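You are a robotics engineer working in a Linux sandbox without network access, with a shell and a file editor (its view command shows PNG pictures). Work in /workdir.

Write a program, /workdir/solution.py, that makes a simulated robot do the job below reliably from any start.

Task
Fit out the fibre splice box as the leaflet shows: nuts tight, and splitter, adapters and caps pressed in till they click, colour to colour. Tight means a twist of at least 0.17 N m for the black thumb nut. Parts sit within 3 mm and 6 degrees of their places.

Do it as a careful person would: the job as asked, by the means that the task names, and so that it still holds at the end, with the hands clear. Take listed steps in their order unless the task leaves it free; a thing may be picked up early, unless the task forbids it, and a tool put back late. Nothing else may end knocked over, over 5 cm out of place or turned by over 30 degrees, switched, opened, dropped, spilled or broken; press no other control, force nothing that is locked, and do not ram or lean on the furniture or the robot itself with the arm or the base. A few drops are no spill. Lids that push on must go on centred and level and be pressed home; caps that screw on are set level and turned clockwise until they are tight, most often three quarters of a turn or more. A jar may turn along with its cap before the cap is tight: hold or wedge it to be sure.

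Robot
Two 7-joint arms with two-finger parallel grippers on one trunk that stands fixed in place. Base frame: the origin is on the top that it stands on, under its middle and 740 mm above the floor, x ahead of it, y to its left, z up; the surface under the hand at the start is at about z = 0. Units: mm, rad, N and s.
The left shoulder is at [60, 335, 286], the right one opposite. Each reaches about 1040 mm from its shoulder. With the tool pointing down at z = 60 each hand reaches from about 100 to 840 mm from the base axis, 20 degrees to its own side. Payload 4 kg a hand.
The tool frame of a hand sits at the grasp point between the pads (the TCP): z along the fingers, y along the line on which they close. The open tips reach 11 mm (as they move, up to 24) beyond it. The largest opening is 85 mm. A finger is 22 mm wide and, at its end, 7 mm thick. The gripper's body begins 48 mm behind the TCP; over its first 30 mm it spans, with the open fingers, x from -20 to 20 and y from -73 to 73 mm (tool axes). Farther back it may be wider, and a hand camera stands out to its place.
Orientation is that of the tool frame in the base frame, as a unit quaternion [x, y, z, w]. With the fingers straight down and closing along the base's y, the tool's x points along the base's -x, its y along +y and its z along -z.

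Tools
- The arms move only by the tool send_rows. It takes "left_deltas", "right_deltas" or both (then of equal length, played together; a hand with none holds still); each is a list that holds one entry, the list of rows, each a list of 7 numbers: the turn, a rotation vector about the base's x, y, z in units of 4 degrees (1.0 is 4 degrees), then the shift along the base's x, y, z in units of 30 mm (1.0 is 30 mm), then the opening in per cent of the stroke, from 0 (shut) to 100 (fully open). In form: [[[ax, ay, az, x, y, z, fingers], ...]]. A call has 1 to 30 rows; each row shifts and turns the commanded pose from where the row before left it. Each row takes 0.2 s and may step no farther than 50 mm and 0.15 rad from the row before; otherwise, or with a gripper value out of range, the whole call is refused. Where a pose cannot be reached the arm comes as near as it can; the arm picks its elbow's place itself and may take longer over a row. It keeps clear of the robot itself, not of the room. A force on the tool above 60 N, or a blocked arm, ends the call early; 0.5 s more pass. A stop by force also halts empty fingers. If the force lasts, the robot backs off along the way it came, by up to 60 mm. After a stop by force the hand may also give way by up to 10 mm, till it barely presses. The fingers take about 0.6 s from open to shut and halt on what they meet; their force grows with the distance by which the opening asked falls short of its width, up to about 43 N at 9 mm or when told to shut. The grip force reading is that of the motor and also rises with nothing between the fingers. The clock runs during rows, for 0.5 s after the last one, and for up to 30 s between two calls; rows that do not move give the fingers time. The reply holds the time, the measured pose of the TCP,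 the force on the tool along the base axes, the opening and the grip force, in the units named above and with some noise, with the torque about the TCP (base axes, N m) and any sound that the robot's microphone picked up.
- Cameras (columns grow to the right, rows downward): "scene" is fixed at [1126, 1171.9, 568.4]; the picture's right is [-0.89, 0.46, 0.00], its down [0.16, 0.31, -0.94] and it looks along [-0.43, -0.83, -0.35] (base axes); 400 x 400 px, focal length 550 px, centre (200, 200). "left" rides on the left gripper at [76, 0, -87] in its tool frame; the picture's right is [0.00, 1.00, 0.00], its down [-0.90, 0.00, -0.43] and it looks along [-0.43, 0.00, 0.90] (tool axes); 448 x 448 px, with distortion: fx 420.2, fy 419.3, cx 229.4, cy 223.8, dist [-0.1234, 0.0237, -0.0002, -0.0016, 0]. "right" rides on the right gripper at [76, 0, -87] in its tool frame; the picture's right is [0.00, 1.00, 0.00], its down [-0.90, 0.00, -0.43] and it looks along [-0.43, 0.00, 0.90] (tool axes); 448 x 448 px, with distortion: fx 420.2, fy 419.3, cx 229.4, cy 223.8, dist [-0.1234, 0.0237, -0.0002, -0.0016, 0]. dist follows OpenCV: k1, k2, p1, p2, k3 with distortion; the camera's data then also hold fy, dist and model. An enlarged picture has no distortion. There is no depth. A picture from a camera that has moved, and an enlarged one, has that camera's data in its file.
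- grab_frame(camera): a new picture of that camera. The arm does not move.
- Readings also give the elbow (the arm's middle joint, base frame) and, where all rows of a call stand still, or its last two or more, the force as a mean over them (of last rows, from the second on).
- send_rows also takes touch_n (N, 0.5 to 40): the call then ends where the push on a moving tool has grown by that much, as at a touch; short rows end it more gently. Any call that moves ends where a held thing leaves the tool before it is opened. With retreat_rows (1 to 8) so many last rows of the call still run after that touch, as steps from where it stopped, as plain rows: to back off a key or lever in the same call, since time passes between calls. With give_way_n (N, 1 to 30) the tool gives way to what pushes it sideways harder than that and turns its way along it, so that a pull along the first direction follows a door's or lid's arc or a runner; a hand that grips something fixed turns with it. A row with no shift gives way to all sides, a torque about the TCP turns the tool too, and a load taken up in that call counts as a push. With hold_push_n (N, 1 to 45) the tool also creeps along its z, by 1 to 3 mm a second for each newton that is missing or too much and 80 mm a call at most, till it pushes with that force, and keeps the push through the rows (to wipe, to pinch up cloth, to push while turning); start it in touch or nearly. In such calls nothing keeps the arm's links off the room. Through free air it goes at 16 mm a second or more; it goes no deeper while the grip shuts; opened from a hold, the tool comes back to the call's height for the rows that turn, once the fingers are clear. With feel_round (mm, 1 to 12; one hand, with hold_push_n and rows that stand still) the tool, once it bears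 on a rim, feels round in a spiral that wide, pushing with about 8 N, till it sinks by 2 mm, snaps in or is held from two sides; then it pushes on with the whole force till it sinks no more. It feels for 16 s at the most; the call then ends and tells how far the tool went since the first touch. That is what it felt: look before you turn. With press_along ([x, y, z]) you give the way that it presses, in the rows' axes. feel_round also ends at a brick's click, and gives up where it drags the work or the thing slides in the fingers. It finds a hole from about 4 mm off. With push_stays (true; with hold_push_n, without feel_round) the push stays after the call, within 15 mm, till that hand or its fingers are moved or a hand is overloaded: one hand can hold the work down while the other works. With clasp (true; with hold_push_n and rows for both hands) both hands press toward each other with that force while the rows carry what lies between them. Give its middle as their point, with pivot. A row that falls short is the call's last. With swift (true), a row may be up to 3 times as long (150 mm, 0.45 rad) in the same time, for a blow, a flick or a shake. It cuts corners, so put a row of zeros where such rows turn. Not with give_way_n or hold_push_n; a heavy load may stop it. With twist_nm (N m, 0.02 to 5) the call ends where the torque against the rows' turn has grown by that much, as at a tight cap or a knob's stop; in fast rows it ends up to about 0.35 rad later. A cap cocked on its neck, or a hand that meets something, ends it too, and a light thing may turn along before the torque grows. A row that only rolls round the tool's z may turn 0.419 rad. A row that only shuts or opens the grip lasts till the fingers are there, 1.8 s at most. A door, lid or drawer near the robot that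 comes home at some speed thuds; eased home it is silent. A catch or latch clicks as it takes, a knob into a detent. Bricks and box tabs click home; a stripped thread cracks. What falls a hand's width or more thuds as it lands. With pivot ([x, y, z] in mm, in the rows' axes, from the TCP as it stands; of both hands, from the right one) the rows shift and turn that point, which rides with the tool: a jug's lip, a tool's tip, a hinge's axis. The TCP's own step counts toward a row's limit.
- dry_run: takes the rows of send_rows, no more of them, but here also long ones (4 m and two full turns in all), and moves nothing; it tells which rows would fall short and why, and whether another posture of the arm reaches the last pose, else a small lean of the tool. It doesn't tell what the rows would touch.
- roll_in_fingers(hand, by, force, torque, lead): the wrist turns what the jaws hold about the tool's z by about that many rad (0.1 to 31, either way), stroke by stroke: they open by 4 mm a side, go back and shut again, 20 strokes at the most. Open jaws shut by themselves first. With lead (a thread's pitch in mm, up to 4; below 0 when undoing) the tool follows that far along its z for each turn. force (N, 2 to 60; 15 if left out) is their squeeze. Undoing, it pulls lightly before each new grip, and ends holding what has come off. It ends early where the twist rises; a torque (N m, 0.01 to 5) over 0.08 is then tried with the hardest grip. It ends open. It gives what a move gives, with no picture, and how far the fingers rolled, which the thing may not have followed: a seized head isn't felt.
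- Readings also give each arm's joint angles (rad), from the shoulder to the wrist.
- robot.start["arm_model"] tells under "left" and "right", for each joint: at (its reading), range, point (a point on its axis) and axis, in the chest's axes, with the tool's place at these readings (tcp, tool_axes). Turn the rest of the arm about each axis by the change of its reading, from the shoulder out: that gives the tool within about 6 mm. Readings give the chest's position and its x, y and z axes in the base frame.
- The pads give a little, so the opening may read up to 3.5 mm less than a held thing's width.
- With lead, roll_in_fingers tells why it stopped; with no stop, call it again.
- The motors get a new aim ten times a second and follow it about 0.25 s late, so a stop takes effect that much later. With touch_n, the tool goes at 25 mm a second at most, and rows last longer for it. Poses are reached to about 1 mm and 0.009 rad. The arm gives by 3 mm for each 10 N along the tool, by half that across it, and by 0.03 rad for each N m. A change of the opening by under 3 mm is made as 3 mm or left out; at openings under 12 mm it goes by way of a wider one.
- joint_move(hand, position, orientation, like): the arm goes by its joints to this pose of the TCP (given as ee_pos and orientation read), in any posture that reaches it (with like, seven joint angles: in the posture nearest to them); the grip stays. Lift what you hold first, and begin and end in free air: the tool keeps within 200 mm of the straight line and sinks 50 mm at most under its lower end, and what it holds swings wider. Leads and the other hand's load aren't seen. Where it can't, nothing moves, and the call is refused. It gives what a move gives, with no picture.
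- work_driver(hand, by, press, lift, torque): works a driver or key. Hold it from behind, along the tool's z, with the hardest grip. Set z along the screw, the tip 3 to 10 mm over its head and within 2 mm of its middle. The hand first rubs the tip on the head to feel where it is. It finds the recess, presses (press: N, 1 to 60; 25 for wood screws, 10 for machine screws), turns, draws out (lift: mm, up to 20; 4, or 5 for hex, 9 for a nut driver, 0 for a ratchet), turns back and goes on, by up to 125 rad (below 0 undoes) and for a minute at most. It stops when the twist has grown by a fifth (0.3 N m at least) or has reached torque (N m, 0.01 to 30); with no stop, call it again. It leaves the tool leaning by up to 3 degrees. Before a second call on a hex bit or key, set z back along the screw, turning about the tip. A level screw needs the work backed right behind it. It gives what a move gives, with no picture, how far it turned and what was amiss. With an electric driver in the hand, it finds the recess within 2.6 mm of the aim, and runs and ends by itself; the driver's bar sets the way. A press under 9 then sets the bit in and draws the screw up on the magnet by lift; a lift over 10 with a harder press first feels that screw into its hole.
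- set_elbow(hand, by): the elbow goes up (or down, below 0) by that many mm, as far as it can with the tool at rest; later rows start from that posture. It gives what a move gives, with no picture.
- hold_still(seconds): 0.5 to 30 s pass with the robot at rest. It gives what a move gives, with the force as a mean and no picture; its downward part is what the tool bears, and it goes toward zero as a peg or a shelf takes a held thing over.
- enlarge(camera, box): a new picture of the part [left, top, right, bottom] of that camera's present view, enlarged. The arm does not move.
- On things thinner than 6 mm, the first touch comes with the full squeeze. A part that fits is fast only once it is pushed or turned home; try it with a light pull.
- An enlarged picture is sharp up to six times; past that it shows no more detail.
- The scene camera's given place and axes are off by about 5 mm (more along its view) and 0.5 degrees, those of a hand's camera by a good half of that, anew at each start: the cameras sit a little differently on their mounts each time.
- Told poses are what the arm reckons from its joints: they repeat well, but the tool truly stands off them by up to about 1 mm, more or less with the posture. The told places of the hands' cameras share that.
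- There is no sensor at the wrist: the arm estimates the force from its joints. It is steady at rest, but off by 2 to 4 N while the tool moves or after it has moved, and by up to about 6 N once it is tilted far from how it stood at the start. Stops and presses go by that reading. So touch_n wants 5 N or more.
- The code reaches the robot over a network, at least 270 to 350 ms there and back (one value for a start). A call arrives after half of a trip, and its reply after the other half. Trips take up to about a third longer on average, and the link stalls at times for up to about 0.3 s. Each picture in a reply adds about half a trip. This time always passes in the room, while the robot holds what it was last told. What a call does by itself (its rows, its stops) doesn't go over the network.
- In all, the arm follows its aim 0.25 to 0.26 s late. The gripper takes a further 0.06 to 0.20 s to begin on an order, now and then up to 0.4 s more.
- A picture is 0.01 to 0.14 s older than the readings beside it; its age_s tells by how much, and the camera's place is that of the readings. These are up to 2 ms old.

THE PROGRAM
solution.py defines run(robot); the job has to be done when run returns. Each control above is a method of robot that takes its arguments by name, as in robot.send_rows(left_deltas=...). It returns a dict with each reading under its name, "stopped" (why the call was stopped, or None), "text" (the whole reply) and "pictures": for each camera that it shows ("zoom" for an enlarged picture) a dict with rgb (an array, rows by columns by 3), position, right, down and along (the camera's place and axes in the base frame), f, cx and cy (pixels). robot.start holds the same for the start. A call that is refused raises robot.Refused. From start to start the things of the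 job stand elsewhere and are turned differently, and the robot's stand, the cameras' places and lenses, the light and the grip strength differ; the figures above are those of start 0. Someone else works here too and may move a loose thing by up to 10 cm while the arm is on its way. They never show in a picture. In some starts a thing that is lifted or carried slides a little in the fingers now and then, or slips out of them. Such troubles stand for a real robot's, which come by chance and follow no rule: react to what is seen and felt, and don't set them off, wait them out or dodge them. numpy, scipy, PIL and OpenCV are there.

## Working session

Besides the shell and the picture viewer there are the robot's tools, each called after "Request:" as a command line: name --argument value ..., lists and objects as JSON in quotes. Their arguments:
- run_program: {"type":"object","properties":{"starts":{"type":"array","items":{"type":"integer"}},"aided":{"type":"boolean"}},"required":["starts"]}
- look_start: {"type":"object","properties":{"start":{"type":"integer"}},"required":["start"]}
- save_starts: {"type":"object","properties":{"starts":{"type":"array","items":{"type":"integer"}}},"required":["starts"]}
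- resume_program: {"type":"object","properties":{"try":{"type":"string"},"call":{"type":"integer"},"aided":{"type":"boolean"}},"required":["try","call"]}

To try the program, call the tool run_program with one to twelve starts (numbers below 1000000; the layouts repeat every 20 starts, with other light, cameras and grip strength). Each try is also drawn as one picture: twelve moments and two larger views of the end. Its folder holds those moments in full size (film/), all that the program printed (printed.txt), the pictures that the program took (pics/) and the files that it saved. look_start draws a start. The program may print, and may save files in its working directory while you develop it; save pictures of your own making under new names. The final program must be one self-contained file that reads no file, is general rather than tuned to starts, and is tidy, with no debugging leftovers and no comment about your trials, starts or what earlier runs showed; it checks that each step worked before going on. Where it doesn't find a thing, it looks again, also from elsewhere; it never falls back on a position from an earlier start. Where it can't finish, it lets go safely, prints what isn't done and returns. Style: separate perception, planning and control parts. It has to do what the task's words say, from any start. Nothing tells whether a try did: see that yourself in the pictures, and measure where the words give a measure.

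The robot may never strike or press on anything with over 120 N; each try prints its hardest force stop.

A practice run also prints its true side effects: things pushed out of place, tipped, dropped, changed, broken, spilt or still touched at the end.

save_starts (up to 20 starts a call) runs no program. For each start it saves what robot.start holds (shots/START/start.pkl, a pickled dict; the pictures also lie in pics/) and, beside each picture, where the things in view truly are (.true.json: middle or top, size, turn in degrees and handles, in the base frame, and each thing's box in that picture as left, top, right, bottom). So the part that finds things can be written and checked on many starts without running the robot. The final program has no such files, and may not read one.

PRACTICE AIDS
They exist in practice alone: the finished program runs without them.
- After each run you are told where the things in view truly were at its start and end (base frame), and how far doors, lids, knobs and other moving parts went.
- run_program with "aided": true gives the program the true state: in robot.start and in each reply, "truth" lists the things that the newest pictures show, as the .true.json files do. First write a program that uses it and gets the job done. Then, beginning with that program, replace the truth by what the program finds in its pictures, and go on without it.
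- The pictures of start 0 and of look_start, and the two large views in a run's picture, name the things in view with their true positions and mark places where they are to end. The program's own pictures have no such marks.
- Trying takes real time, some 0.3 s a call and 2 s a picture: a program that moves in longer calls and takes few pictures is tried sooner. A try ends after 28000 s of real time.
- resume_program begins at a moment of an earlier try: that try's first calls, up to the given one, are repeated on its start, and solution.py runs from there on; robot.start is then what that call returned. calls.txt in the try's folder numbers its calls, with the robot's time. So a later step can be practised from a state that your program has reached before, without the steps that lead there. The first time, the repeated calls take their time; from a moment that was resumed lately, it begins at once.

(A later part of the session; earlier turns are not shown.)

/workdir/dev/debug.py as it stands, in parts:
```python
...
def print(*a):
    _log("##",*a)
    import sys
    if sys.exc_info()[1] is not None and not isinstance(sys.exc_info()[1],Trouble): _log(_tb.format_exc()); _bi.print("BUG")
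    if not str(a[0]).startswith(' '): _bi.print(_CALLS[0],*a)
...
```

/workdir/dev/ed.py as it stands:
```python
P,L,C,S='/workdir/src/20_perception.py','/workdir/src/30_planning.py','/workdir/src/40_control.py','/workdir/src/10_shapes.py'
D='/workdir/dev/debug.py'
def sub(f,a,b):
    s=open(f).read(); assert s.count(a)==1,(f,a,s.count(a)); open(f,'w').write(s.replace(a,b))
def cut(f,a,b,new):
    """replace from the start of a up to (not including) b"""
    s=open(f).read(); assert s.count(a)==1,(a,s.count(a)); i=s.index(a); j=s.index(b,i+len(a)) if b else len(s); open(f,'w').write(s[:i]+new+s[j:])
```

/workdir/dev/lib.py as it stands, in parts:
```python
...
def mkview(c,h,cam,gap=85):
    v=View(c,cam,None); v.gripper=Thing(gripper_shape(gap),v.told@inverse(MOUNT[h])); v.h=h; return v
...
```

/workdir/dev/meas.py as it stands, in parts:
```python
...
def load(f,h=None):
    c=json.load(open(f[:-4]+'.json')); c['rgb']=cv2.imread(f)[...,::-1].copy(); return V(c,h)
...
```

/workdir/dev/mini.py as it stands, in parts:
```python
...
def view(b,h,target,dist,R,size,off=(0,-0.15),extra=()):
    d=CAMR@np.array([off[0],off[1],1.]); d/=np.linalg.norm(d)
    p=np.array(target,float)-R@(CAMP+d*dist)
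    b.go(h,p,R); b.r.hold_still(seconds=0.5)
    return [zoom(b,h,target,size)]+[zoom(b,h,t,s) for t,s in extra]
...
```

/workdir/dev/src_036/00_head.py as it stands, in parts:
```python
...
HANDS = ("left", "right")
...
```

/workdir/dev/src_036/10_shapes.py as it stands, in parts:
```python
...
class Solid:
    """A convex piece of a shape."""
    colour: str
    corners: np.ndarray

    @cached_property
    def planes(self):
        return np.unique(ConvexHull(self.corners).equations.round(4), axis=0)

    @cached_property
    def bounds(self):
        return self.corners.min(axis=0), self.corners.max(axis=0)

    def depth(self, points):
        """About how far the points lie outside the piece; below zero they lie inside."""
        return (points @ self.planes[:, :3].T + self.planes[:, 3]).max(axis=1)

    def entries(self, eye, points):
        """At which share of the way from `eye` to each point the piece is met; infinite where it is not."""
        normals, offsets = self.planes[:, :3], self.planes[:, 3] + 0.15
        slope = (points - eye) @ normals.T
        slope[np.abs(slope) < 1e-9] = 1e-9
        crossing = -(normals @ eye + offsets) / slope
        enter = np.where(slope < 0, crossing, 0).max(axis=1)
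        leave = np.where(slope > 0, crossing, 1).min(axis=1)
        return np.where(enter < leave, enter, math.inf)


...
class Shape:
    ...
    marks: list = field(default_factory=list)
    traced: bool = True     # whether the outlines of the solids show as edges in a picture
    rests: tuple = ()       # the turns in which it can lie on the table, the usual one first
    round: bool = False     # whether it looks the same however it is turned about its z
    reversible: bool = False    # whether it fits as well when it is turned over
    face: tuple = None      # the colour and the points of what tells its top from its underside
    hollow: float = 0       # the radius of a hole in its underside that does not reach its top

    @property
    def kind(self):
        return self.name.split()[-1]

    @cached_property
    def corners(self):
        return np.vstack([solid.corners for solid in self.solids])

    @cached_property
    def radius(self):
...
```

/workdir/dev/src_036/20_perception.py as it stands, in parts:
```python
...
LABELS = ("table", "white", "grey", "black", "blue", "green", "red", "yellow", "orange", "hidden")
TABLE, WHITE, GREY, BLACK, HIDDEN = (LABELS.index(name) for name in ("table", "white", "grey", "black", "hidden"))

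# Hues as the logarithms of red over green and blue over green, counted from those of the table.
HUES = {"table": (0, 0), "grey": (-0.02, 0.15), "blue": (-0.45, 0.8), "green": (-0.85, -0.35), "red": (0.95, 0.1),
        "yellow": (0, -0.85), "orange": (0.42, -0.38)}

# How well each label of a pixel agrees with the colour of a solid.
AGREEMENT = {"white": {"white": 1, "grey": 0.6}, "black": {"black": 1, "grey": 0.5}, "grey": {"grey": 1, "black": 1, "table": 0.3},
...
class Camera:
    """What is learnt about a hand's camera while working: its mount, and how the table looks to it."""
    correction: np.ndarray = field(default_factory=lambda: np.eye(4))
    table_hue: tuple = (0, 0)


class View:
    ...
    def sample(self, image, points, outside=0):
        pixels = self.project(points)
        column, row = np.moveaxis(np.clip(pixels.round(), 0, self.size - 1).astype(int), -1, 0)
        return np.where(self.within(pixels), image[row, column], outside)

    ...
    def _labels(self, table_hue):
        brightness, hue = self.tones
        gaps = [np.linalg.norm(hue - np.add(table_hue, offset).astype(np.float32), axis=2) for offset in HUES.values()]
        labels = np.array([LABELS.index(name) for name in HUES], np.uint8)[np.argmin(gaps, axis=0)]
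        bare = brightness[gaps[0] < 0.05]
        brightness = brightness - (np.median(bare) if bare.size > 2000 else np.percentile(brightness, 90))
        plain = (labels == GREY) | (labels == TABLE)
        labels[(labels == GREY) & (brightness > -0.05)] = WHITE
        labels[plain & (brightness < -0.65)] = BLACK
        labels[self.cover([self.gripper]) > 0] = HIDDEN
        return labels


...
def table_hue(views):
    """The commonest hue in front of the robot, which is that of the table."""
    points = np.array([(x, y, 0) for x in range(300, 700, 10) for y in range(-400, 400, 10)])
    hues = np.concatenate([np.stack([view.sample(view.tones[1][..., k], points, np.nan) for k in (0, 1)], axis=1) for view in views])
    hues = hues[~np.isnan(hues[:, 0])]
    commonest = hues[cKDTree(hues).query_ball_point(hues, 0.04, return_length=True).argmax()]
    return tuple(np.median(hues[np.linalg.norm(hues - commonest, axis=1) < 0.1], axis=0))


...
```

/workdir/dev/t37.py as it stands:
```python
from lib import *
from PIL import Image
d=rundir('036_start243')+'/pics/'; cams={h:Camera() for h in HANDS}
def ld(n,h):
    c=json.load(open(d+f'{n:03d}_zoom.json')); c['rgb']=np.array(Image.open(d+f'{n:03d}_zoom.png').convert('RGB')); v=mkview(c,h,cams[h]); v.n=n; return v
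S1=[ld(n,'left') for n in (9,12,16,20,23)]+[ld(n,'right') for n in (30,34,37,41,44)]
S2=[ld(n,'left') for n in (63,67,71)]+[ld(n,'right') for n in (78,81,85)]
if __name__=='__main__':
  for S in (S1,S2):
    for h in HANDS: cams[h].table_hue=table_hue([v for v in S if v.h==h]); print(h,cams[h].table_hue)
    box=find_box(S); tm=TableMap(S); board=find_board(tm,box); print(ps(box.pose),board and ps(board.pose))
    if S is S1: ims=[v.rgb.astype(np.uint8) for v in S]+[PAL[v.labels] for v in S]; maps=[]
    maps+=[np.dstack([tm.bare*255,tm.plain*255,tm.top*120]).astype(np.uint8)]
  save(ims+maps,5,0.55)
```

View /workdir/pics/z.png

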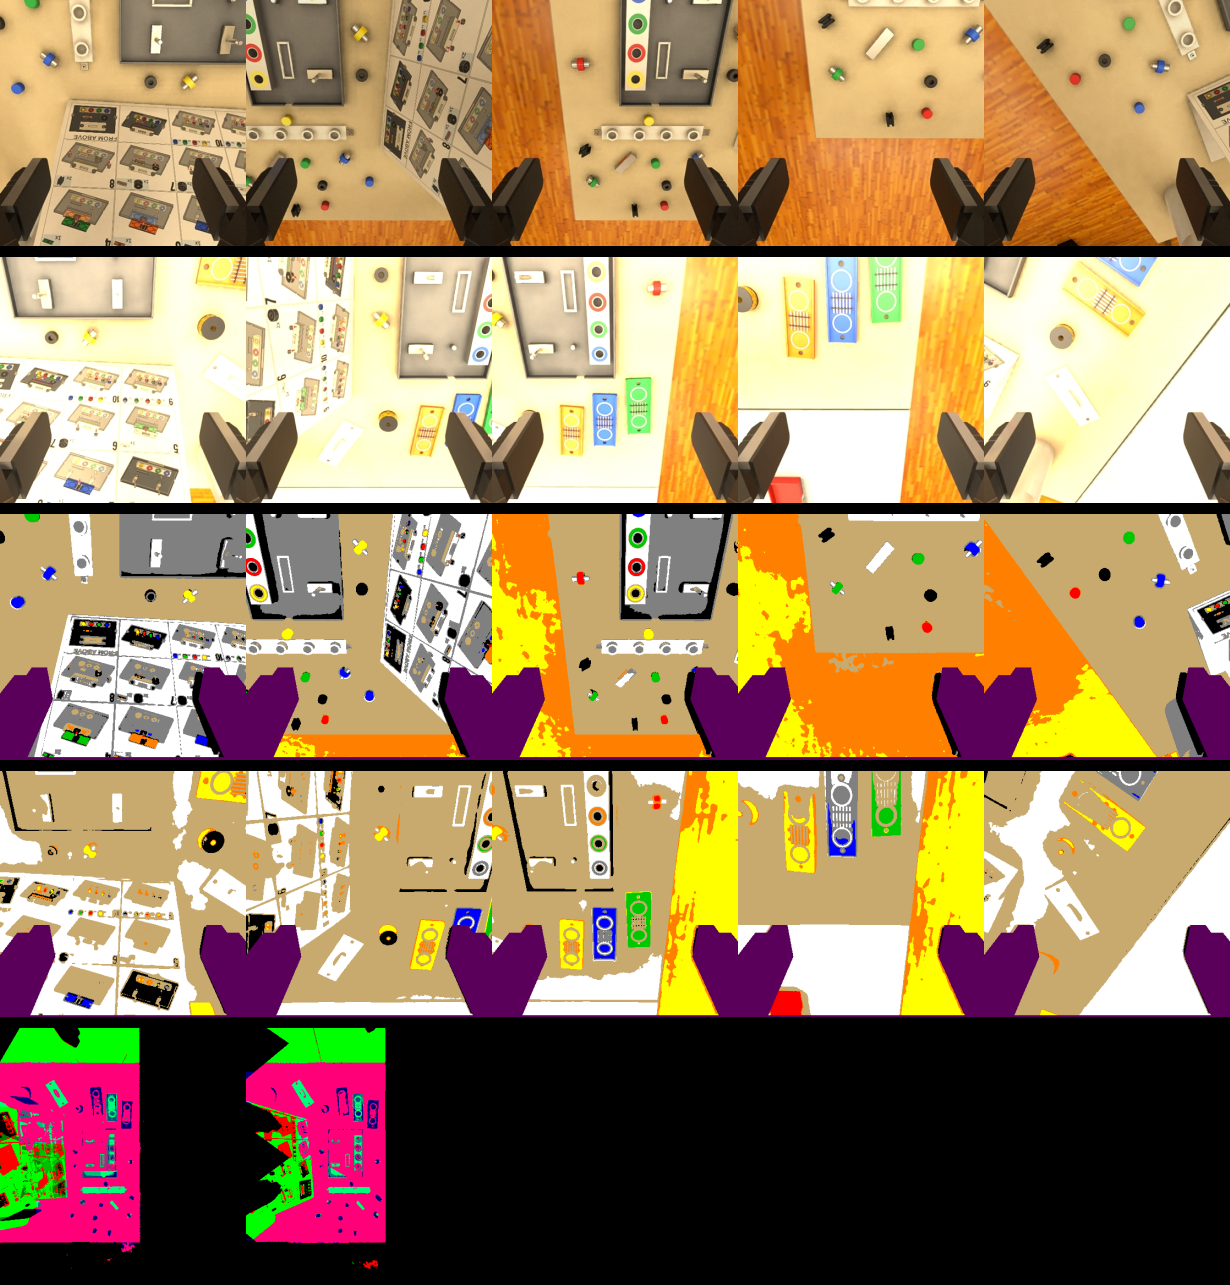

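```bash
cd /workdir/dev; cat > t38.py <<'EOF'
import glob,json,numpy as np,cv2,os
rows=[]; seen=set()
for d in sorted(glob.glob('/workdir/runs/*'),reverse=True):
    s=int(d.split('start')[-1])
    if s in seen: continue
    z={}
    for f in sorted(glob.glob(d+'/pics/0[0-6]?_zoom.json')):
        c=json.load(open(f)); p=np.array(c['position'])
        for h,q in (('left',(590,-46,426)),('right',(590,46,426))):
            if np.linalg.norm(p-q)<8 and h not in z: z[h]=cv2.imread(f[:-4]+'png')[...,::-1]
    if len(z)<2: continue
    seen.add(s)
    for h in z:
        st=cv2.imread(d+f'/pics/000_{h}.png')[...,::-1]
        rows.append((float(np.percentile(z[h][...,1],75)),s,h,np.percentile(z[h].reshape(-1,3),75,axis=0),round((z[h][...,0]>250).mean(),2),st.mean().round(),np.percentile(st[...,1],75)))
rows.sort(key=lambda r:r[0]); print(len(rows)); print([int(r[0]) for r in rows])
for r in rows[:4]+rows[-12:]: print(r)
d='/workdir/runs/036_start243/pics/'
print([(f.split('/')[-1][:3],int(np.percentile(cv2.imread(f)[...,1],75))) for f in sorted(glob.glob(d+'*.png'))][:70])
ims=[cv2.resize(cv2.imread(d+n),(300,300),interpolation=cv2.INTER_AREA) for n in ('000_left.png','000_right.png','089_zoom.png','096_zoom.png','126_zoom.png','138_zoom.png','143_zoom.png','152_zoom.png')]
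cv2.imwrite('/workdir/pics/z.png',np.vstack([np.hstack(ims[:4]),np.hstack(ims[4:])]))
EOF
python3 t38.py
```

```text
142
[119, 121, 121, 121, 123, 124, 127, 128, 128, 129, 130, 130, 131, 132, 132, 133, 133, 133, 134, 135, 135, 135, 135, 136, 136, 137, 137, 137, 138, 138, 139, 139, 139, 139, 140, 140, 140, 140, 140, 141, 141, 142, 142, 142, 142, 142, 143, 143, 143, 144, 144, 145, 145, 145, 145, 145, 146, 146, 146, 147, 147, 147, 147, 148, 148, 149, 149, 149, 149, 149, 150, 150, 150, 150, 150, 151, 151, 151, 152, 152, 152, 152, 153, 153, 153, 153, 154, 154, 154, 154, 155, 156, 157, 158, 158, 158, 158, 159, 159, 159, 159, 159, 159, 160, 161, 162, 163, 163, 164, 164, 165, 166, 166, 167, 168, 168, 168, 168, 169, 169, 170, 171, 171, 172, 172, 174, 175, 176, 177, 177, 181, 181, 182, 186, 186, 189, 190, 191, 210, 218, 219, 255]
(119.0, 78, 'right', array([154., 119.,  76.]), np.float64(0.0), np.float64(82.0), np.float64(112.0))
(121.0, 196, 'left', array([161., 121.,  74.]), np.float64(0.0), np.float64(101.0), np.float64(137.0))
(121.0, 187, 'right', array([145., 121.,  77.]), np.float64(0.0), np.float64(105.0), np.float64(148.0))
(121.0, 181, 'left', array([152., 121.,  75.]), np.float64(0.0), np.float64(95.0), np.float64(124.0))
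(181.0, 243, 'left', array([223., 181., 117.]), np.float64(0.02), np.float64(142.0), np.float64(192.0))
(181.0, 161, 'left', array([233., 181., 116.]), np.float64(0.02), np.float64(158.0), np.float64(197.0))
(182.0, 13, 'right', array([218., 182., 128.]), np.float64(0.02), np.float64(136.0), np.float64(184.0))
(186.0, 248, 'right', array([238., 186., 120.]), np.float64(0.13), np.float64(126.0), np.float64(175.0))
(186.0, 240, 'left', array([227., 186., 125.]), np.float64(0.03), np.float64(146.0), np.float64(200.0))
(189.0, 68, 'left', array([247., 189., 119.]), np.float64(0.18), np.float64(138.0), np.float64(178.0))
(190.0, 13, 'left', array([230., 190., 128.]), np.float64(0.02), np.float64(155.0), np.float64(205.0))
(191.0, 184, 'right', array([232., 191., 123.]), np.float64(0.08), np.float64(124.0), np.float64(178.0))
(210.0, 250, 'right', array([254., 210., 129.]), np.float64(0.36), np.float64(145.0), np.float64(208.0))
(218.0, 176, 'left', array([255., 218., 141.]), np.float64(0.42), np.float64(157.0), np.float64(210.0))
(219.0, 161, 'right', array([254., 219., 147.]), np.float64(0.32), np.float64(140.0), np.float64(202.0))
(255.0, 243, 'right', array([255., 255., 224.]), np.float64(0.67), np.float64(184.0), np.float64(255.0))
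[('000', 192), ('000', 255), ('000', 157), ('009', 195), ('012', 168), ('016', 181), ('020', 191), ('023', 179), ('030', 255), ('034', 255), ('037', 255), ('041', 255), ('044', 255), ('048', 255), ('052', 255), ('060', 180), ('063', 186), ('067', 181), ('071', 184), ('078', 255), ('081', 255), ('085', 255), ('089', 255), ('092', 255), ('096', 255), ('099', 255), ('108', 184), ('111', 173), ('115', 161), ('118', 168), ('126', 255), ('130', 255), ('138', 243), ('143', 223), ('144', 231), ('152', 255), ('163', 161), ('166', 180), ('170', 181), ('173', 176), ('176', 182), ('183', 255), ('186', 255), ('189', 255), ('192', 255), ('196', 255), ('201', 255), ('204', 255), ('207', 255), ('215', 176), ('218', 170), ('221', 184), ('227', 255), ('230', 255), ('234', 255), ('238', 255), ('241', 255), ('244', 255), ('251', 170), ('254', 185), ('257', 173), ('260', 173), ('263', 185), ('270', 255), ('273', 255), ('276', 255), ('279', 255), ('282', 255), ('286', 255), ('289', 255)]
```

View /workdir/pics/z.png

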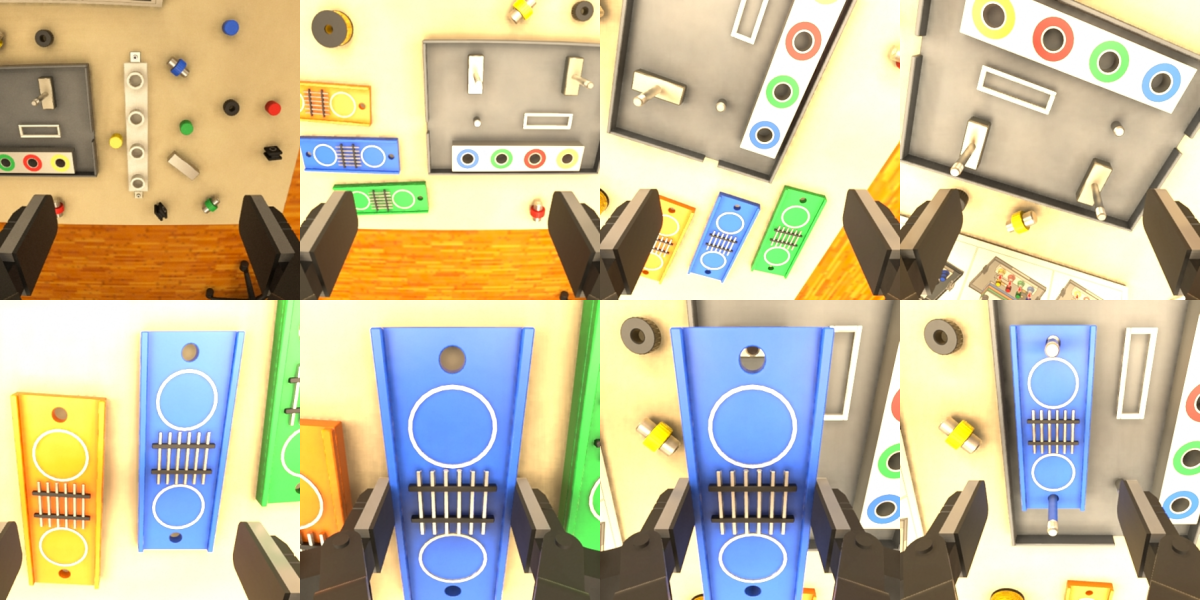

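Request:
save_starts --starts '[1000,1001,1002,1003,1004,1005,1006,1007,1008,1009,1010,1011,1012,1013,1014,1015,1016,1017,1018,1019]'

```text
shots/1000: start.pkl, pics/000_scene.true.json, pics/000_right.true.json, pics/000_left.true.json
shots/1001: start.pkl, pics/000_scene.true.json, pics/000_right.true.json, pics/000_left.true.json
shots/1002: start.pkl, pics/000_scene.true.json, pics/000_right.true.json, pics/000_left.true.json
shots/1003: start.pkl, pics/000_scene.true.json, pics/000_right.true.json, pics/000_left.true.json
shots/1004: start.pkl, pics/000_scene.true.json, pics/000_right.true.json, pics/000_left.true.json
shots/1005: start.pkl, pics/000_scene.true.json, pics/000_right.true.json, pics/000_left.true.json
shots/1006: start.pkl, pics/000_scene.true.json, pics/000_right.true.json, pics/000_left.true.json
shots/1007: start.pkl, pics/000_scene.true.json, pics/000_right.true.json, pics/000_left.true.json
shots/1008: start.pkl, pics/000_scene.true.json, pics/000_right.true.json, pics/000_left.true.json
shots/1009: start.pkl, pics/000_scene.true.json, pics/000_right.true.json, pics/000_left.true.json
shots/1010: start.pkl, pics/000_scene.true.json, pics/000_right.true.json, pics/000_left.true.json
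shots/1011: start.pkl, pics/000_scene.true.json, pics/000_right.true.json, pics/000_left.true.json
shots/1012: start.pkl, pics/000_scene.true.json, pics/000_right.true.json, pics/000_left.true.json
shots/1013: start.pkl, pics/000_scene.true.json, pics/000_right.true.json, pics/000_left.true.json
shots/1014: start.pkl, pics/000_scene.true.json, pics/000_right.true.json, pics/000_left.true.json
shots/1015: start.pkl, pics/000_scene.true.json, pics/000_right.true.json, pics/000_left.true.json
shots/1016: start.pkl, pics/000_scene.true.json, pics/000_right.true.json, pics/000_left.true.json
shots/1017: start.pkl, pics/000_scene.true.json, pics/000_right.true.json, pics/000_left.true.json
shots/1018: start.pkl, pics/000_scene.true.json, pics/000_right.true.json, pics/000_left.true.json
shots/1019: start.pkl, pics/000_scene.true.json, pics/000_right.true.json, pics/000_left.true.json
```

```bash
cd /workdir; ls shots | wc -l; du -sh shots; df -h . | tail -1
```

```text
41
100M	shots
/dev/vda        252G  7.7G   74G  10% /
```

Request:
save_starts --starts '[1020,1021,1022,1023,1024,1025,1026,1027,1028,1029,1030,1031,1032,1033,1034,1035,1036,1037,1038,1039]'

```text
shots/1020: start.pkl, pics/000_scene.true.json, pics/000_right.true.json, pics/000_left.true.json
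shots/1021: start.pkl, pics/000_scene.true.json, pics/000_right.true.json, pics/000_left.true.json
shots/1022: start.pkl, pics/000_scene.true.json, pics/000_right.true.json, pics/000_left.true.json
shots/1023: start.pkl, pics/000_scene.true.json, pics/000_right.true.json, pics/000_left.true.json
shots/1024: start.pkl, pics/000_scene.true.json, pics/000_right.true.json, pics/000_left.true.json
shots/1025: start.pkl, pics/000_scene.true.json, pics/000_right.true.json, pics/000_left.true.json
shots/1026: start.pkl, pics/000_scene.true.json, pics/000_right.true.json, pics/000_left.true.json
shots/1027: start.pkl, pics/000_scene.true.json, pics/000_right.true.json, pics/000_left.true.json
shots/1028: start.pkl, pics/000_scene.true.json, pics/000_right.true.json, pics/000_left.true.json
shots/1029: start.pkl, pics/000_scene.true.json, pics/000_right.true.json, pics/000_left.true.json
shots/1030: start.pkl, pics/000_scene.true.json, pics/000_right.true.json, pics/000_left.true.json
shots/1031: start.pkl, pics/000_scene.true.json, pics/000_right.true.json, pics/000_left.true.json
shots/1032: start.pkl, pics/000_scene.true.json, pics/000_right.true.json, pics/000_left.true.json
shots/1033: start.pkl, pics/000_scene.true.json, pics/000_right.true.json, pics/000_left.true.json
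shots/1034: start.pkl, pics/000_scene.true.json, pics/000_right.true.json, pics/000_left.true.json
shots/1035: start.pkl, pics/000_scene.true.json, pics/000_right.true.json, pics/000_left.true.json
shots/1036: start.pkl, pics/000_scene.true.json, pics/000_right.true.json, pics/000_left.true.json
shots/1037: start.pkl, pics/000_scene.true.json, pics/000_right.true.json, pics/000_left.true.json
shots/1038: start.pkl, pics/000_scene.true.json, pics/000_right.true.json, pics/000_left.true.json
shots/1039: start.pkl, pics/000_scene.true.json, pics/000_right.true.json, pics/000_left.true.json
```

Request:
save_starts --starts '[1040,1041,1042,1043,1044,1045,1046,1047,1048,1049,1050,1051,1052,1053,1054,1055,1056,1057,1058,1059]'

```text
shots/1040: start.pkl, pics/000_scene.true.json, pics/000_right.true.json, pics/000_left.true.json
shots/1041: start.pkl, pics/000_scene.true.json, pics/000_right.true.json, pics/000_left.true.json
shots/1042: start.pkl, pics/000_scene.true.json, pics/000_right.true.json, pics/000_left.true.json
shots/1043: start.pkl, pics/000_scene.true.json, pics/000_right.true.json, pics/000_left.true.json
shots/1044: start.pkl, pics/000_scene.true.json, pics/000_right.true.json, pics/000_left.true.json
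shots/1045: start.pkl, pics/000_scene.true.json, pics/000_right.true.json, pics/000_left.true.json
shots/1046: start.pkl, pics/000_scene.true.json, pics/000_right.true.json, pics/000_left.true.json
shots/1047: start.pkl, pics/000_scene.true.json, pics/000_right.true.json, pics/000_left.true.json
shots/1048: start.pkl, pics/000_scene.true.json, pics/000_right.true.json, pics/000_left.true.json
shots/1049: start.pkl, pics/000_scene.true.json, pics/000_right.true.json, pics/000_left.true.json
shots/1050: start.pkl, pics/000_scene.true.json, pics/000_right.true.json, pics/000_left.true.json
shots/1051: start.pkl, pics/000_scene.true.json, pics/000_right.true.json, pics/000_left.true.json
shots/1052: start.pkl, pics/000_scene.true.json, pics/000_right.true.json, pics/000_left.true.json
shots/1053: start.pkl, pics/000_scene.true.json, pics/000_right.true.json, pics/000_left.true.json
shots/1054: start.pkl, pics/000_scene.true.json, pics/000_right.true.json, pics/000_left.true.json
shots/1055: start.pkl, pics/000_scene.true.json, pics/000_right.true.json, pics/000_left.true.json
shots/1056: start.pkl, pics/000_scene.true.json, pics/000_right.true.json, pics/000_left.true.json
shots/1057: start.pkl, pics/000_scene.true.json, pics/000_right.true.json, pics/000_left.true.json
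shots/1058: start.pkl, pics/000_scene.true.json, pics/000_right.true.json, pics/000_left.true.json
shots/1059: start.pkl, pics/000_scene.true.json, pics/000_right.true.json, pics/000_left.true.json
```

Request:
save_starts --starts '[1060,1061,1062,1063,1064,1065,1066,1067,1068,1069,1070,1071,1072,1073,1074,1075,1076,1077,1078,1079]'

```text
shots/1060: start.pkl, pics/000_scene.true.json, pics/000_right.true.json, pics/000_left.true.json
shots/1061: start.pkl, pics/000_scene.true.json, pics/000_right.true.json, pics/000_left.true.json
shots/1062: start.pkl, pics/000_scene.true.json, pics/000_right.true.json, pics/000_left.true.json
shots/1063: start.pkl, pics/000_scene.true.json, pics/000_right.true.json, pics/000_left.true.json
shots/1064: start.pkl, pics/000_scene.true.json, pics/000_right.true.json, pics/000_left.true.json
shots/1065: start.pkl, pics/000_scene.true.json, pics/000_right.true.json, pics/000_left.true.json
shots/1066: start.pkl, pics/000_scene.true.json, pics/000_right.true.json, pics/000_left.true.json
shots/1067: start.pkl, pics/000_scene.true.json, pics/000_right.true.json, pics/000_left.true.json
shots/1068: start.pkl, pics/000_scene.true.json, pics/000_right.true.json, pics/000_left.true.json
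shots/1069: start.pkl, pics/000_scene.true.json, pics/000_right.true.json, pics/000_left.true.json
shots/1070: start.pkl, pics/000_scene.true.json, pics/000_right.true.json, pics/000_left.true.json
shots/1071: start.pkl, pics/000_scene.true.json, pics/000_right.true.json, pics/000_left.true.json
shots/1072: start.pkl, pics/000_scene.true.json, pics/000_right.true.json, pics/000_left.true.json
shots/1073: start.pkl, pics/000_scene.true.json, pics/000_right.true.json, pics/000_left.true.json
shots/1074: start.pkl, pics/000_scene.true.json, pics/000_right.true.json, pics/000_left.true.json
shots/1075: start.pkl, pics/000_scene.true.json, pics/000_right.true.json, pics/000_left.true.json
shots/1076: start.pkl, pics/000_scene.true.json, pics/000_right.true.json, pics/000_left.true.json
shots/1077: start.pkl, pics/000_scene.true.json, pics/000_right.true.json, pics/000_left.true.json
shots/1078: start.pkl, pics/000_scene.true.json, pics/000_right.true.json, pics/000_left.true.json
shots/1079: start.pkl, pics/000_scene.true.json, pics/000_right.true.json, pics/000_left.true.json
```

Request:
save_starts --starts '[1080,1081,1082,1083,1084,1085,1086,1087,1088,1089,1090,1091,1092,1093,1094,1095,1096,1097,1098,1099]'

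```text
shots/1080: start.pkl, pics/000_scene.true.json, pics/000_right.true.json, pics/000_left.true.json
shots/1081: start.pkl, pics/000_scene.true.json, pics/000_right.true.json, pics/000_left.true.json
shots/1082: start.pkl, pics/000_scene.true.json, pics/000_right.true.json, pics/000_left.true.json
shots/1083: start.pkl, pics/000_scene.true.json, pics/000_right.true.json, pics/000_left.true.json
shots/1084: start.pkl, pics/000_scene.true.json, pics/000_right.true.json, pics/000_left.true.json
shots/1085: start.pkl, pics/000_scene.true.json, pics/000_right.true.json, pics/000_left.true.json
shots/1086: start.pkl, pics/000_scene.true.json, pics/000_right.true.json, pics/000_left.true.json
shots/1087: start.pkl, pics/000_scene.true.json, pics/000_right.true.json, pics/000_left.true.json
shots/1088: start.pkl, pics/000_scene.true.json, pics/000_right.true.json, pics/000_left.true.json
shots/1089: start.pkl, pics/000_scene.true.json, pics/000_right.true.json, pics/000_left.true.json
shots/1090: start.pkl, pics/000_scene.true.json, pics/000_right.true.json, pics/000_left.true.json
shots/1091: start.pkl, pics/000_scene.true.json, pics/000_right.true.json, pics/000_left.true.json
shots/1092: start.pkl, pics/000_scene.true.json, pics/000_right.true.json, pics/000_left.true.json
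shots/1093: start.pkl, pics/000_scene.true.json, pics/000_right.true.json, pics/000_left.true.json
shots/1094: start.pkl, pics/000_scene.true.json, pics/000_right.true.json, pics/000_left.true.json
shots/1095: start.pkl, pics/000_scene.true.json, pics/000_right.true.json, pics/000_left.true.json
shots/1096: start.pkl, pics/000_scene.true.json, pics/000_right.true.json, pics/000_left.true.json
shots/1097: start.pkl, pics/000_scene.true.json, pics/000_right.true.json, pics/000_left.true.json
shots/1098: start.pkl, pics/000_scene.true.json, pics/000_right.true.json, pics/000_left.true.json
shots/1099: start.pkl, pics/000_scene.true.json, pics/000_right.true.json, pics/000_left.true.json
```

Request:
save_starts --starts '[1100,1101,1102,1103,1104,1105,1106,1107,1108,1109,1110,1111,1112,1113,1114,1115,1116,1117,1118,1119]'

```text
shots/1100: start.pkl, pics/000_scene.true.json, pics/000_right.true.json, pics/000_left.true.json
shots/1101: start.pkl, pics/000_scene.true.json, pics/000_right.true.json, pics/000_left.true.json
shots/1102: start.pkl, pics/000_scene.true.json, pics/000_right.true.json, pics/000_left.true.json
shots/1103: start.pkl, pics/000_scene.true.json, pics/000_right.true.json, pics/000_left.true.json
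shots/1104: start.pkl, pics/000_scene.true.json, pics/000_right.true.json, pics/000_left.true.json
shots/1105: start.pkl, pics/000_scene.true.json, pics/000_right.true.json, pics/000_left.true.json
shots/1106: start.pkl, pics/000_scene.true.json, pics/000_right.true.json, pics/000_left.true.json
shots/1107: start.pkl, pics/000_scene.true.json, pics/000_right.true.json, pics/000_left.true.json
shots/1108: start.pkl, pics/000_scene.true.json, pics/000_right.true.json, pics/000_left.true.json
shots/1109: start.pkl, pics/000_scene.true.json, pics/000_right.true.json, pics/000_left.true.json
shots/1110: start.pkl, pics/000_scene.true.json, pics/000_right.true.json, pics/000_left.true.json
shots/1111: start.pkl, pics/000_scene.true.json, pics/000_right.true.json, pics/000_left.true.json
shots/1112: start.pkl, pics/000_scene.true.json, pics/000_right.true.json, pics/000_left.true.json
shots/1113: start.pkl, pics/000_scene.true.json, pics/000_right.true.json, pics/000_left.true.json
shots/1114: start.pkl, pics/000_scene.true.json, pics/000_right.true.json, pics/000_left.true.json
shots/1115: start.pkl, pics/000_scene.true.json, pics/000_right.true.json, pics/000_left.true.json
shots/1116: start.pkl, pics/000_scene.true.json, pics/000_right.true.json, pics/000_left.true.json
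shots/1117: start.pkl, pics/000_scene.true.json, pics/000_right.true.json, pics/000_left.true.json
shots/1118: start.pkl, pics/000_scene.true.json, pics/000_right.true.json, pics/000_left.true.json
shots/1119: start.pkl, pics/000_scene.true.json, pics/000_right.true.json, pics/000_left.true.json
```

Request:
save_starts --starts '[1120,1121,1122,1123,1124,1125,1126,1127,1128,1129,1130,1131,1132,1133,1134,1135,1136,1137,1138,1139]'

```text
shots/1120: start.pkl, pics/000_scene.true.json, pics/000_right.true.json, pics/000_left.true.json
shots/1121: start.pkl, pics/000_scene.true.json, pics/000_right.true.json, pics/000_left.true.json
shots/1122: start.pkl, pics/000_scene.true.json, pics/000_right.true.json, pics/000_left.true.json
shots/1123: start.pkl, pics/000_scene.true.json, pics/000_right.true.json, pics/000_left.true.json
shots/1124: start.pkl, pics/000_scene.true.json, pics/000_right.true.json, pics/000_left.true.json
shots/1125: start.pkl, pics/000_scene.true.json, pics/000_right.true.json, pics/000_left.true.json
shots/1126: start.pkl, pics/000_scene.true.json, pics/000_right.true.json, pics/000_left.true.json
shots/1127: start.pkl, pics/000_scene.true.json, pics/000_right.true.json, pics/000_left.true.json
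shots/1128: start.pkl, pics/000_scene.true.json, pics/000_right.true.json, pics/000_left.true.json
shots/1129: start.pkl, pics/000_scene.true.json, pics/000_right.true.json, pics/000_left.true.json
shots/1130: start.pkl, pics/000_scene.true.json, pics/000_right.true.json, pics/000_left.true.json
shots/1131: start.pkl, pics/000_scene.true.json, pics/000_right.true.json, pics/000_left.true.json
shots/1132: start.pkl, pics/000_scene.true.json, pics/000_right.true.json, pics/000_left.true.json
shots/1133: start.pkl, pics/000_scene.true.json, pics/000_right.true.json, pics/000_left.true.json
shots/1134: start.pkl, pics/000_scene.true.json, pics/000_right.true.json, pics/000_left.true.json
shots/1135: start.pkl, pics/000_scene.true.json, pics/000_right.true.json, pics/000_left.true.json
shots/1136: start.pkl, pics/000_scene.true.json, pics/000_right.true.json, pics/000_left.true.json
shots/1137: start.pkl, pics/000_scene.true.json, pics/000_right.true.json, pics/000_left.true.json
shots/1138: start.pkl, pics/000_scene.true.json, pics/000_right.true.json, pics/000_left.true.json
shots/1139: start.pkl, pics/000_scene.true.json, pics/000_right.true.json, pics/000_left.true.json
```

```bash
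cd /workdir/dev; cat > t39.py <<'EOF'
import glob,numpy as np,cv2
rows=[]
for d in glob.glob('/workdir/shots/1???'):
    s=int(d[-4:])
    for h in ('left','right','scene'):
        im=cv2.imread(d+f'/pics/000_{h}.png')[...,::-1]; ref=cv2.imread(f'/workdir/shots/{s%20}/pics/000_{h}.png')
        rows.append((int(np.percentile(im[...,1],75)),s,h,round(float((im[...,0]>250).mean()),2),round(float((im[...,1]>250).mean()),2),round(float((im[...,2]>250).mean()),2)))
rows.sort(); H=[r for r in rows if r[2]!='scene']
print(len(H),np.percentile([r[0] for r in H],[0,1,5,25,50,75,90,95,98,100])); print(H[:5]); print(*H[-16:],sep='\n'); S=[r for r in rows if r[2]=='scene']; print(S[:3],S[len(S)//2],S[-4:])
EOF
python3 t39.py
```

```text
280 [ 90.    98.37 121.95 139.   150.5  165.25 181.   189.1  204.26 226.  ]
[(90, 1102, 'right', 0.0, 0.0, 0.0), (93, 1079, 'right', 0.0, 0.0, 0.0), (96, 1016, 'left', 0.0, 0.0, 0.0), (99, 1002, 'right', 0.0, 0.0, 0.0), (101, 1019, 'right', 0.0, 0.0, 0.0)]
(189, 1074, 'right', 0.13, 0.01, 0.0)
(189, 1076, 'left', 0.03, 0.0, 0.0)
(191, 1033, 'right', 0.13, 0.0, 0.0)
(192, 1128, 'right', 0.21, 0.01, 0.0)
(192, 1135, 'left', 0.05, 0.0, 0.0)
(193, 1026, 'right', 0.04, 0.0, 0.0)
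(193, 1087, 'right', 0.11, 0.0, 0.0)
(195, 1060, 'right', 0.16, 0.0, 0.0)
(201, 1106, 'right', 0.25, 0.0, 0.0)
(203, 1138, 'right', 0.15, 0.0, 0.0)
(206, 1064, 'right', 0.33, 0.0, 0.0)
(207, 1098, 'left', 0.16, 0.02, 0.0)
(207, 1126, 'right', 0.27, 0.01, 0.0)
(211, 1075, 'right', 0.35, 0.02, 0.0)
(212, 1068, 'left', 0.03, 0.03, 0.0)
(226, 1045, 'left', 0.41, 0.04, 0.0)
[(102, 1032, 'scene', 0.0, 0.0, 0.0), (119, 1014, 'scene', 0.0, 0.0, 0.0), (119, 1092, 'scene', 0.0, 0.0, 0.0)] (146, 1111, 'scene', 0.0, 0.0, 0.0) [(183, 1125, 'scene', 0.06, 0.01, 0.01), (185, 1115, 'scene', 0.02, 0.0, 0.0), (189, 1039, 'scene', 0.11, 0.03, 0.0), (206, 1068, 'scene', 0.14, 0.01, 0.0)]
```

```bash
cd /workdir/dev; cat > e.py <<'EOF'
exec(open('/workdir/dev/ed.py').read())
sub(P,'''# How well each label of a pixel''','''GLARE = math.log(246 + 12)      # a colour that reads higher than this may in truth be brighter still

# How well each label of a pixel''')
cut(P,'''    @cached_property
    def tones(self):''','''    @property
    def labels(self):''','''    @cached_property
    def logs(self):
        """The logarithms of red, green and blue."""
        return np.moveaxis(np.log(cv2.GaussianBlur(self.rgb, (0, 0), 0.8) + 12), -1, 0).copy()

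    @cached_property
    def tones(self):
        """Brightness and hue of each pixel."""
        red, green, blue = self.logs
        return (red + green + blue) / 3, np.dstack([red - green, blue - green])

    def compare(self, hue, ceiling):
        """How far each pixel is from a hue, and its colours. Those in glare are raised to suit the hue, up to the ceiling."""
        offsets = np.float32([hue[0], 0, hue[1]])[:, None, None]
        suiting = np.minimum((self.logs - offsets)[1:].max(axis=0) + offsets, ceiling)
        logs = np.where(self.logs > GLARE, np.maximum(self.logs, suiting), self.logs)
        return np.linalg.norm(logs - logs[1] - offsets, axis=0), logs

''')
cut(P,'''        brightness, hue = self.tones
        gaps = [np.linalg''','''        plain = (labels == GREY)''','''        gaps, logs = self.compare(table_hue, math.inf)
        bare = logs[:, gaps < 0.05]
        level = (np.median(bare, axis=1) if bare.shape[1] > 2000 else np.percentile(logs, 90, axis=(1, 2)))[:, None, None]
        gaps, logs = zip(*(self.compare(np.add(table_hue, offset), level + (0.6 if name == "grey" else 0.15)) for name, offset in HUES.items()))
        labels = np.array([LABELS.index(name) for name in HUES], np.uint8)[np.argmin(np.round(gaps, 3), axis=0)]
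        labels[self.logs.min(axis=0) > GLARE] = WHITE
        brightness = (logs[0] - level).mean(axis=0)
''')
cut(P,'''    """The commonest hue in front of the robot''','''    commonest = hues''','''    """The commonest hue of what is bright but not in glare in front of the robot, which is that of the table."""
    points = np.array([(x, y, 0) for x in range(300, 700, 3) for y in range(-400, 400, 3)])
    red, green, blue = np.hstack([[view.sample(colour, points, np.nan) for colour in view.logs] for view in views])
    hues = np.c_[red - green, blue - green][(red > np.nanmedian(red) - 0.2) & (red < GLARE)]
    hues = hues[::1 + len(hues) // 4000]
''')
EOF
python3 e.py; python3 t37.py
```

```text
left (np.float32(0.18254304), np.float32(-0.40147042))
right (np.float32(0.093566895), np.float32(-0.17034578))
(492.2,-16.8,0.0 y89.9 z[0. 0. 1.]) (429.0,212.0,0.0 y83.0 z[0. 0. 1.])
left (np.float32(0.18263102), np.float32(-0.40246367))
right (np.float32(0.0939455), np.float32(-0.17039967))
(493.4,-18.7,0.0 y89.9 z[0. 0. 1.]) (291.0,-511.0,0.0 y89.0 z[0. 0. 1.])
```

View /workdir/pics/z.png

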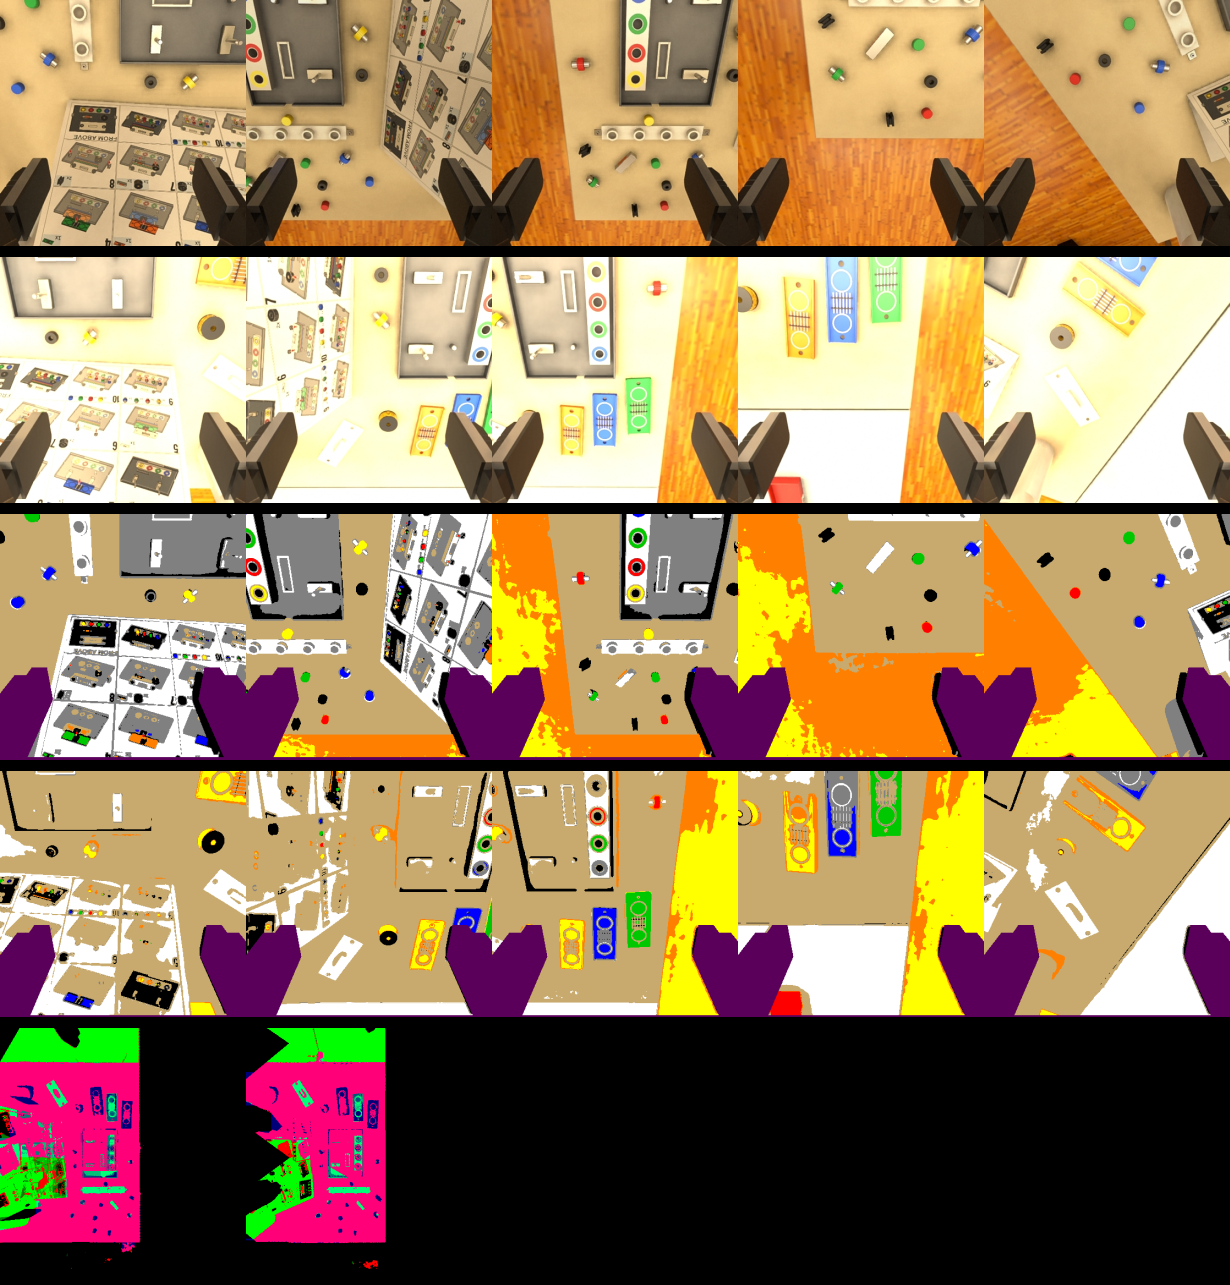

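```bash
cd /workdir/dev; cat > t40.py <<'EOF'
from t37 import *
H=[]
for d_ in sorted(glob.glob('/workdir/shots/1???')):
    st=pickle.load(open(d_+'/start.pkl','rb'))
    for h in HANDS:
        v=mkview(st['pictures'][h],h,Camera()); H.append((*table_hue([v]),int(d_[-4:])))
H=np.array(H); print(np.percentile(H[:,:2],[0,1,3,10,50,90,97,99,100],axis=0).T.round(3)); print(H[np.argsort(H[:,1])][[0,1,2,-5,-4,-3,-2,-1]]); print(H[np.argsort(H[:,0])][[0,1,2,-3,-2,-1]])
points = np.array([(x, y, 0) for x in range(300, 700, 3) for y in range(-400, 400, 3)])
for S in (S1[:5],S1[5:]):
    red, green, blue = np.hstack([[view.sample(colour, points, np.nan) for colour in view.logs] for view in S])
    hues = np.c_[red - green, blue - green][(red > np.nanmedian(red) - 0.2) & (red < GLARE)]
    print(np.histogram2d(*hues.T,[np.arange(0.02,0.31,0.04),np.arange(-0.6,-0.05,0.03)])[0].astype(int))
print(np.arange(-0.6,-0.05,0.03))
v=S1[7]
for name,p in (('orange',(476,-250,8)),('blue',(558,-220,8)),('green',(636,-180,8)),('floor',(470,-30,6)),('table',(650,-50,0)),('table',(450,-190,0))):
    print(name,[np.exp([w.sample(c,np.array(p,float),np.nan) for c in w.logs]).round()-12 for w in (S1[2],S1[6],S1[7],S1[8])])
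EOF
python3 t40.py
```

```text
[[ 0.11  0.13  0.14  0.15  0.2   0.22  0.24  0.26  0.33]
 [-0.47 -0.45 -0.44 -0.43 -0.4  -0.36 -0.33 -0.31 -0.31]]
[[   0.29   -0.47 1121.  ]
 [   0.22   -0.46 1033.  ]
 [   0.27   -0.45 1114.  ]
 [   0.15   -0.32 1135.  ]
 [   0.17   -0.31 1075.  ]
 [   0.15   -0.31 1009.  ]
 [   0.11   -0.31 1068.  ]
 [   0.15   -0.31 1076.  ]]
[[   0.11   -0.31 1068.  ]
 [   0.11   -0.39 1091.  ]
 [   0.13   -0.36 1049.  ]
 [   0.27   -0.45 1114.  ]
 [   0.29   -0.47 1121.  ]
 [   0.33   -0.45 1023.  ]]
[[    0     0     0     4     4     0     0     0     0     0     0     0    14    66    53    28    10     4]
 [    0     0     0     0     7     3     1     0     0     1     2    39   511   335    23     8     2     0]
 [    7     4     8     7     6    16     9     5     2    38   182   751   582    14     7     5     3     2]
 [    1     0     3     0     0    45 10101  2516   457   301   556   196    43     5     1     0     0     0]
 [    3     1     2     1     3   648 23592   634     5     1     4     0     0     4     0     0     0     0]
 [    0     0     0     0     0     1    10     4     0     1     1     0     1     3     3     0     0     0]
 [    0     0     0     0     0     2     5     3     0     1     0     0     1     2     1     0     0     0]]
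[[   0    0    0    0    4   12    6    2   11    9    9   26   37   22   23   65   67   14]
 [   1    0    0    2    4    7    9   12   10   11   10   27   67  124 5035   47   15    0]
 [   0    4   10    9    6    7    6   12   16   49   15   13   10   46  288    0    0    0]
 [   4    7    3    6    8    6    7   29   55   25    6  123   13    0    1    0    0    0]
 [   5    2    8    3    6   14   42   76   26    9   11    4    0    0    0    2    0    0]
 [   4    3    4    5    3    9    9   11    4    8    8    1    0    2    2    2    0    0]
 [   2    3    2    4    3    5    9    9    3    5    2    0    1    2    6    0    0    0]]
[-0.6  -0.57 -0.54 -0.51 -0.48 -0.45 -0.42 -0.39 -0.36 -0.33 -0.3  -0.27 -0.24 -0.21 -0.18 -0.15 -0.12 -0.09 -0.06]
orange [array([nan, nan, nan], dtype=float32), array([253., 253., 139.], dtype=float32), array([253., 253., 136.], dtype=float32), array([254., 254., 152.], dtype=float32)]
blue [array([nan, nan, nan], dtype=float32), array([122., 188., 254.], dtype=float32), array([130., 192., 254.], dtype=float32), array([190., 235., 254.], dtype=float32)]
green [array([nan, nan, nan], dtype=float32), array([nan, nan, nan], dtype=float32), array([130., 255., 126.], dtype=float32), array([nan, nan, nan], dtype=float32)]
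floor [array([138., 124., 102.], dtype=float32), array([238., 216., 180.], dtype=float32), array([226., 205., 171.], dtype=float32), array([nan, nan, nan], dtype=float32)]
table [array([232., 191., 124.], dtype=float32), array([nan, nan, nan], dtype=float32), array([255., 255., 223.], dtype=float32), array([nan, nan, nan], dtype=float32)]
table [array([nan, nan, nan], dtype=float32), array([255., 255., 223.], dtype=float32), array([255., 255., 229.], dtype=float32), array([nan, nan, nan], dtype=float32)]
```

```bash
cd /workdir/dev; cat > e.py <<'EOF'
exec(open('/workdir/dev/ed.py').read())
sub(P,'''# Hues as the logarithms of red over green and blue over green, counted from those of the table.
''','''# Hues are the logarithms of red over green and blue over green. The table is beige, and the others are counted from it.
BEIGE = (0.2, -0.4)
''')
sub(P,'''table_hue: tuple = (0, 0)''','''table_hue: tuple = BEIGE''')
cut(P,'''    """The commonest hue of what is bright''','''    commonest = hues''','''    """The commonest beige in front of the robot, out of the glare, which is that of the table."""
    points = np.array([(x, y, 0) for x in range(300, 700, 3) for y in range(-400, 400, 3)])
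    red, green, blue = np.hstack([[view.sample(colour, points, np.nan) for colour in view.logs] for view in views])
    hues = np.vstack([BEIGE, np.c_[red - green, blue - green][red < GLARE]])
    hues = hues[np.linalg.norm(hues - BEIGE, axis=1) < 0.16]
    hues = hues[::1 + len(hues) // 4000]
''')
EOF
python3 e.py; sed -i 's/for v in S\]+\[PAL\[v.labels\] for v in S\]/for v in S[5:]]+[PAL[v.labels] for v in S[5:]]/' t37.py; python3 t37.py
```

```text
left (np.float64(0.18278884887695312), np.float64(-0.40134572982788086))
right (np.float64(0.16540288925170898), np.float64(-0.28386926651000977))
(492.2,-16.8,0.0 y89.9 z[0. 0. 1.]) (477.0,-505.0,0.0 y88.5 z[0. 0. 1.])
left (np.float64(0.18269753456115723), np.float64(-0.4024181365966797))
right (np.float64(0.27875661849975586), np.float64(-0.42304563522338867))
(493.4,-18.7,0.0 y89.9 z[0. 0. 1.]) (297.0,11.0,0.0 y-6.5 z[0. 0. 1.])
```

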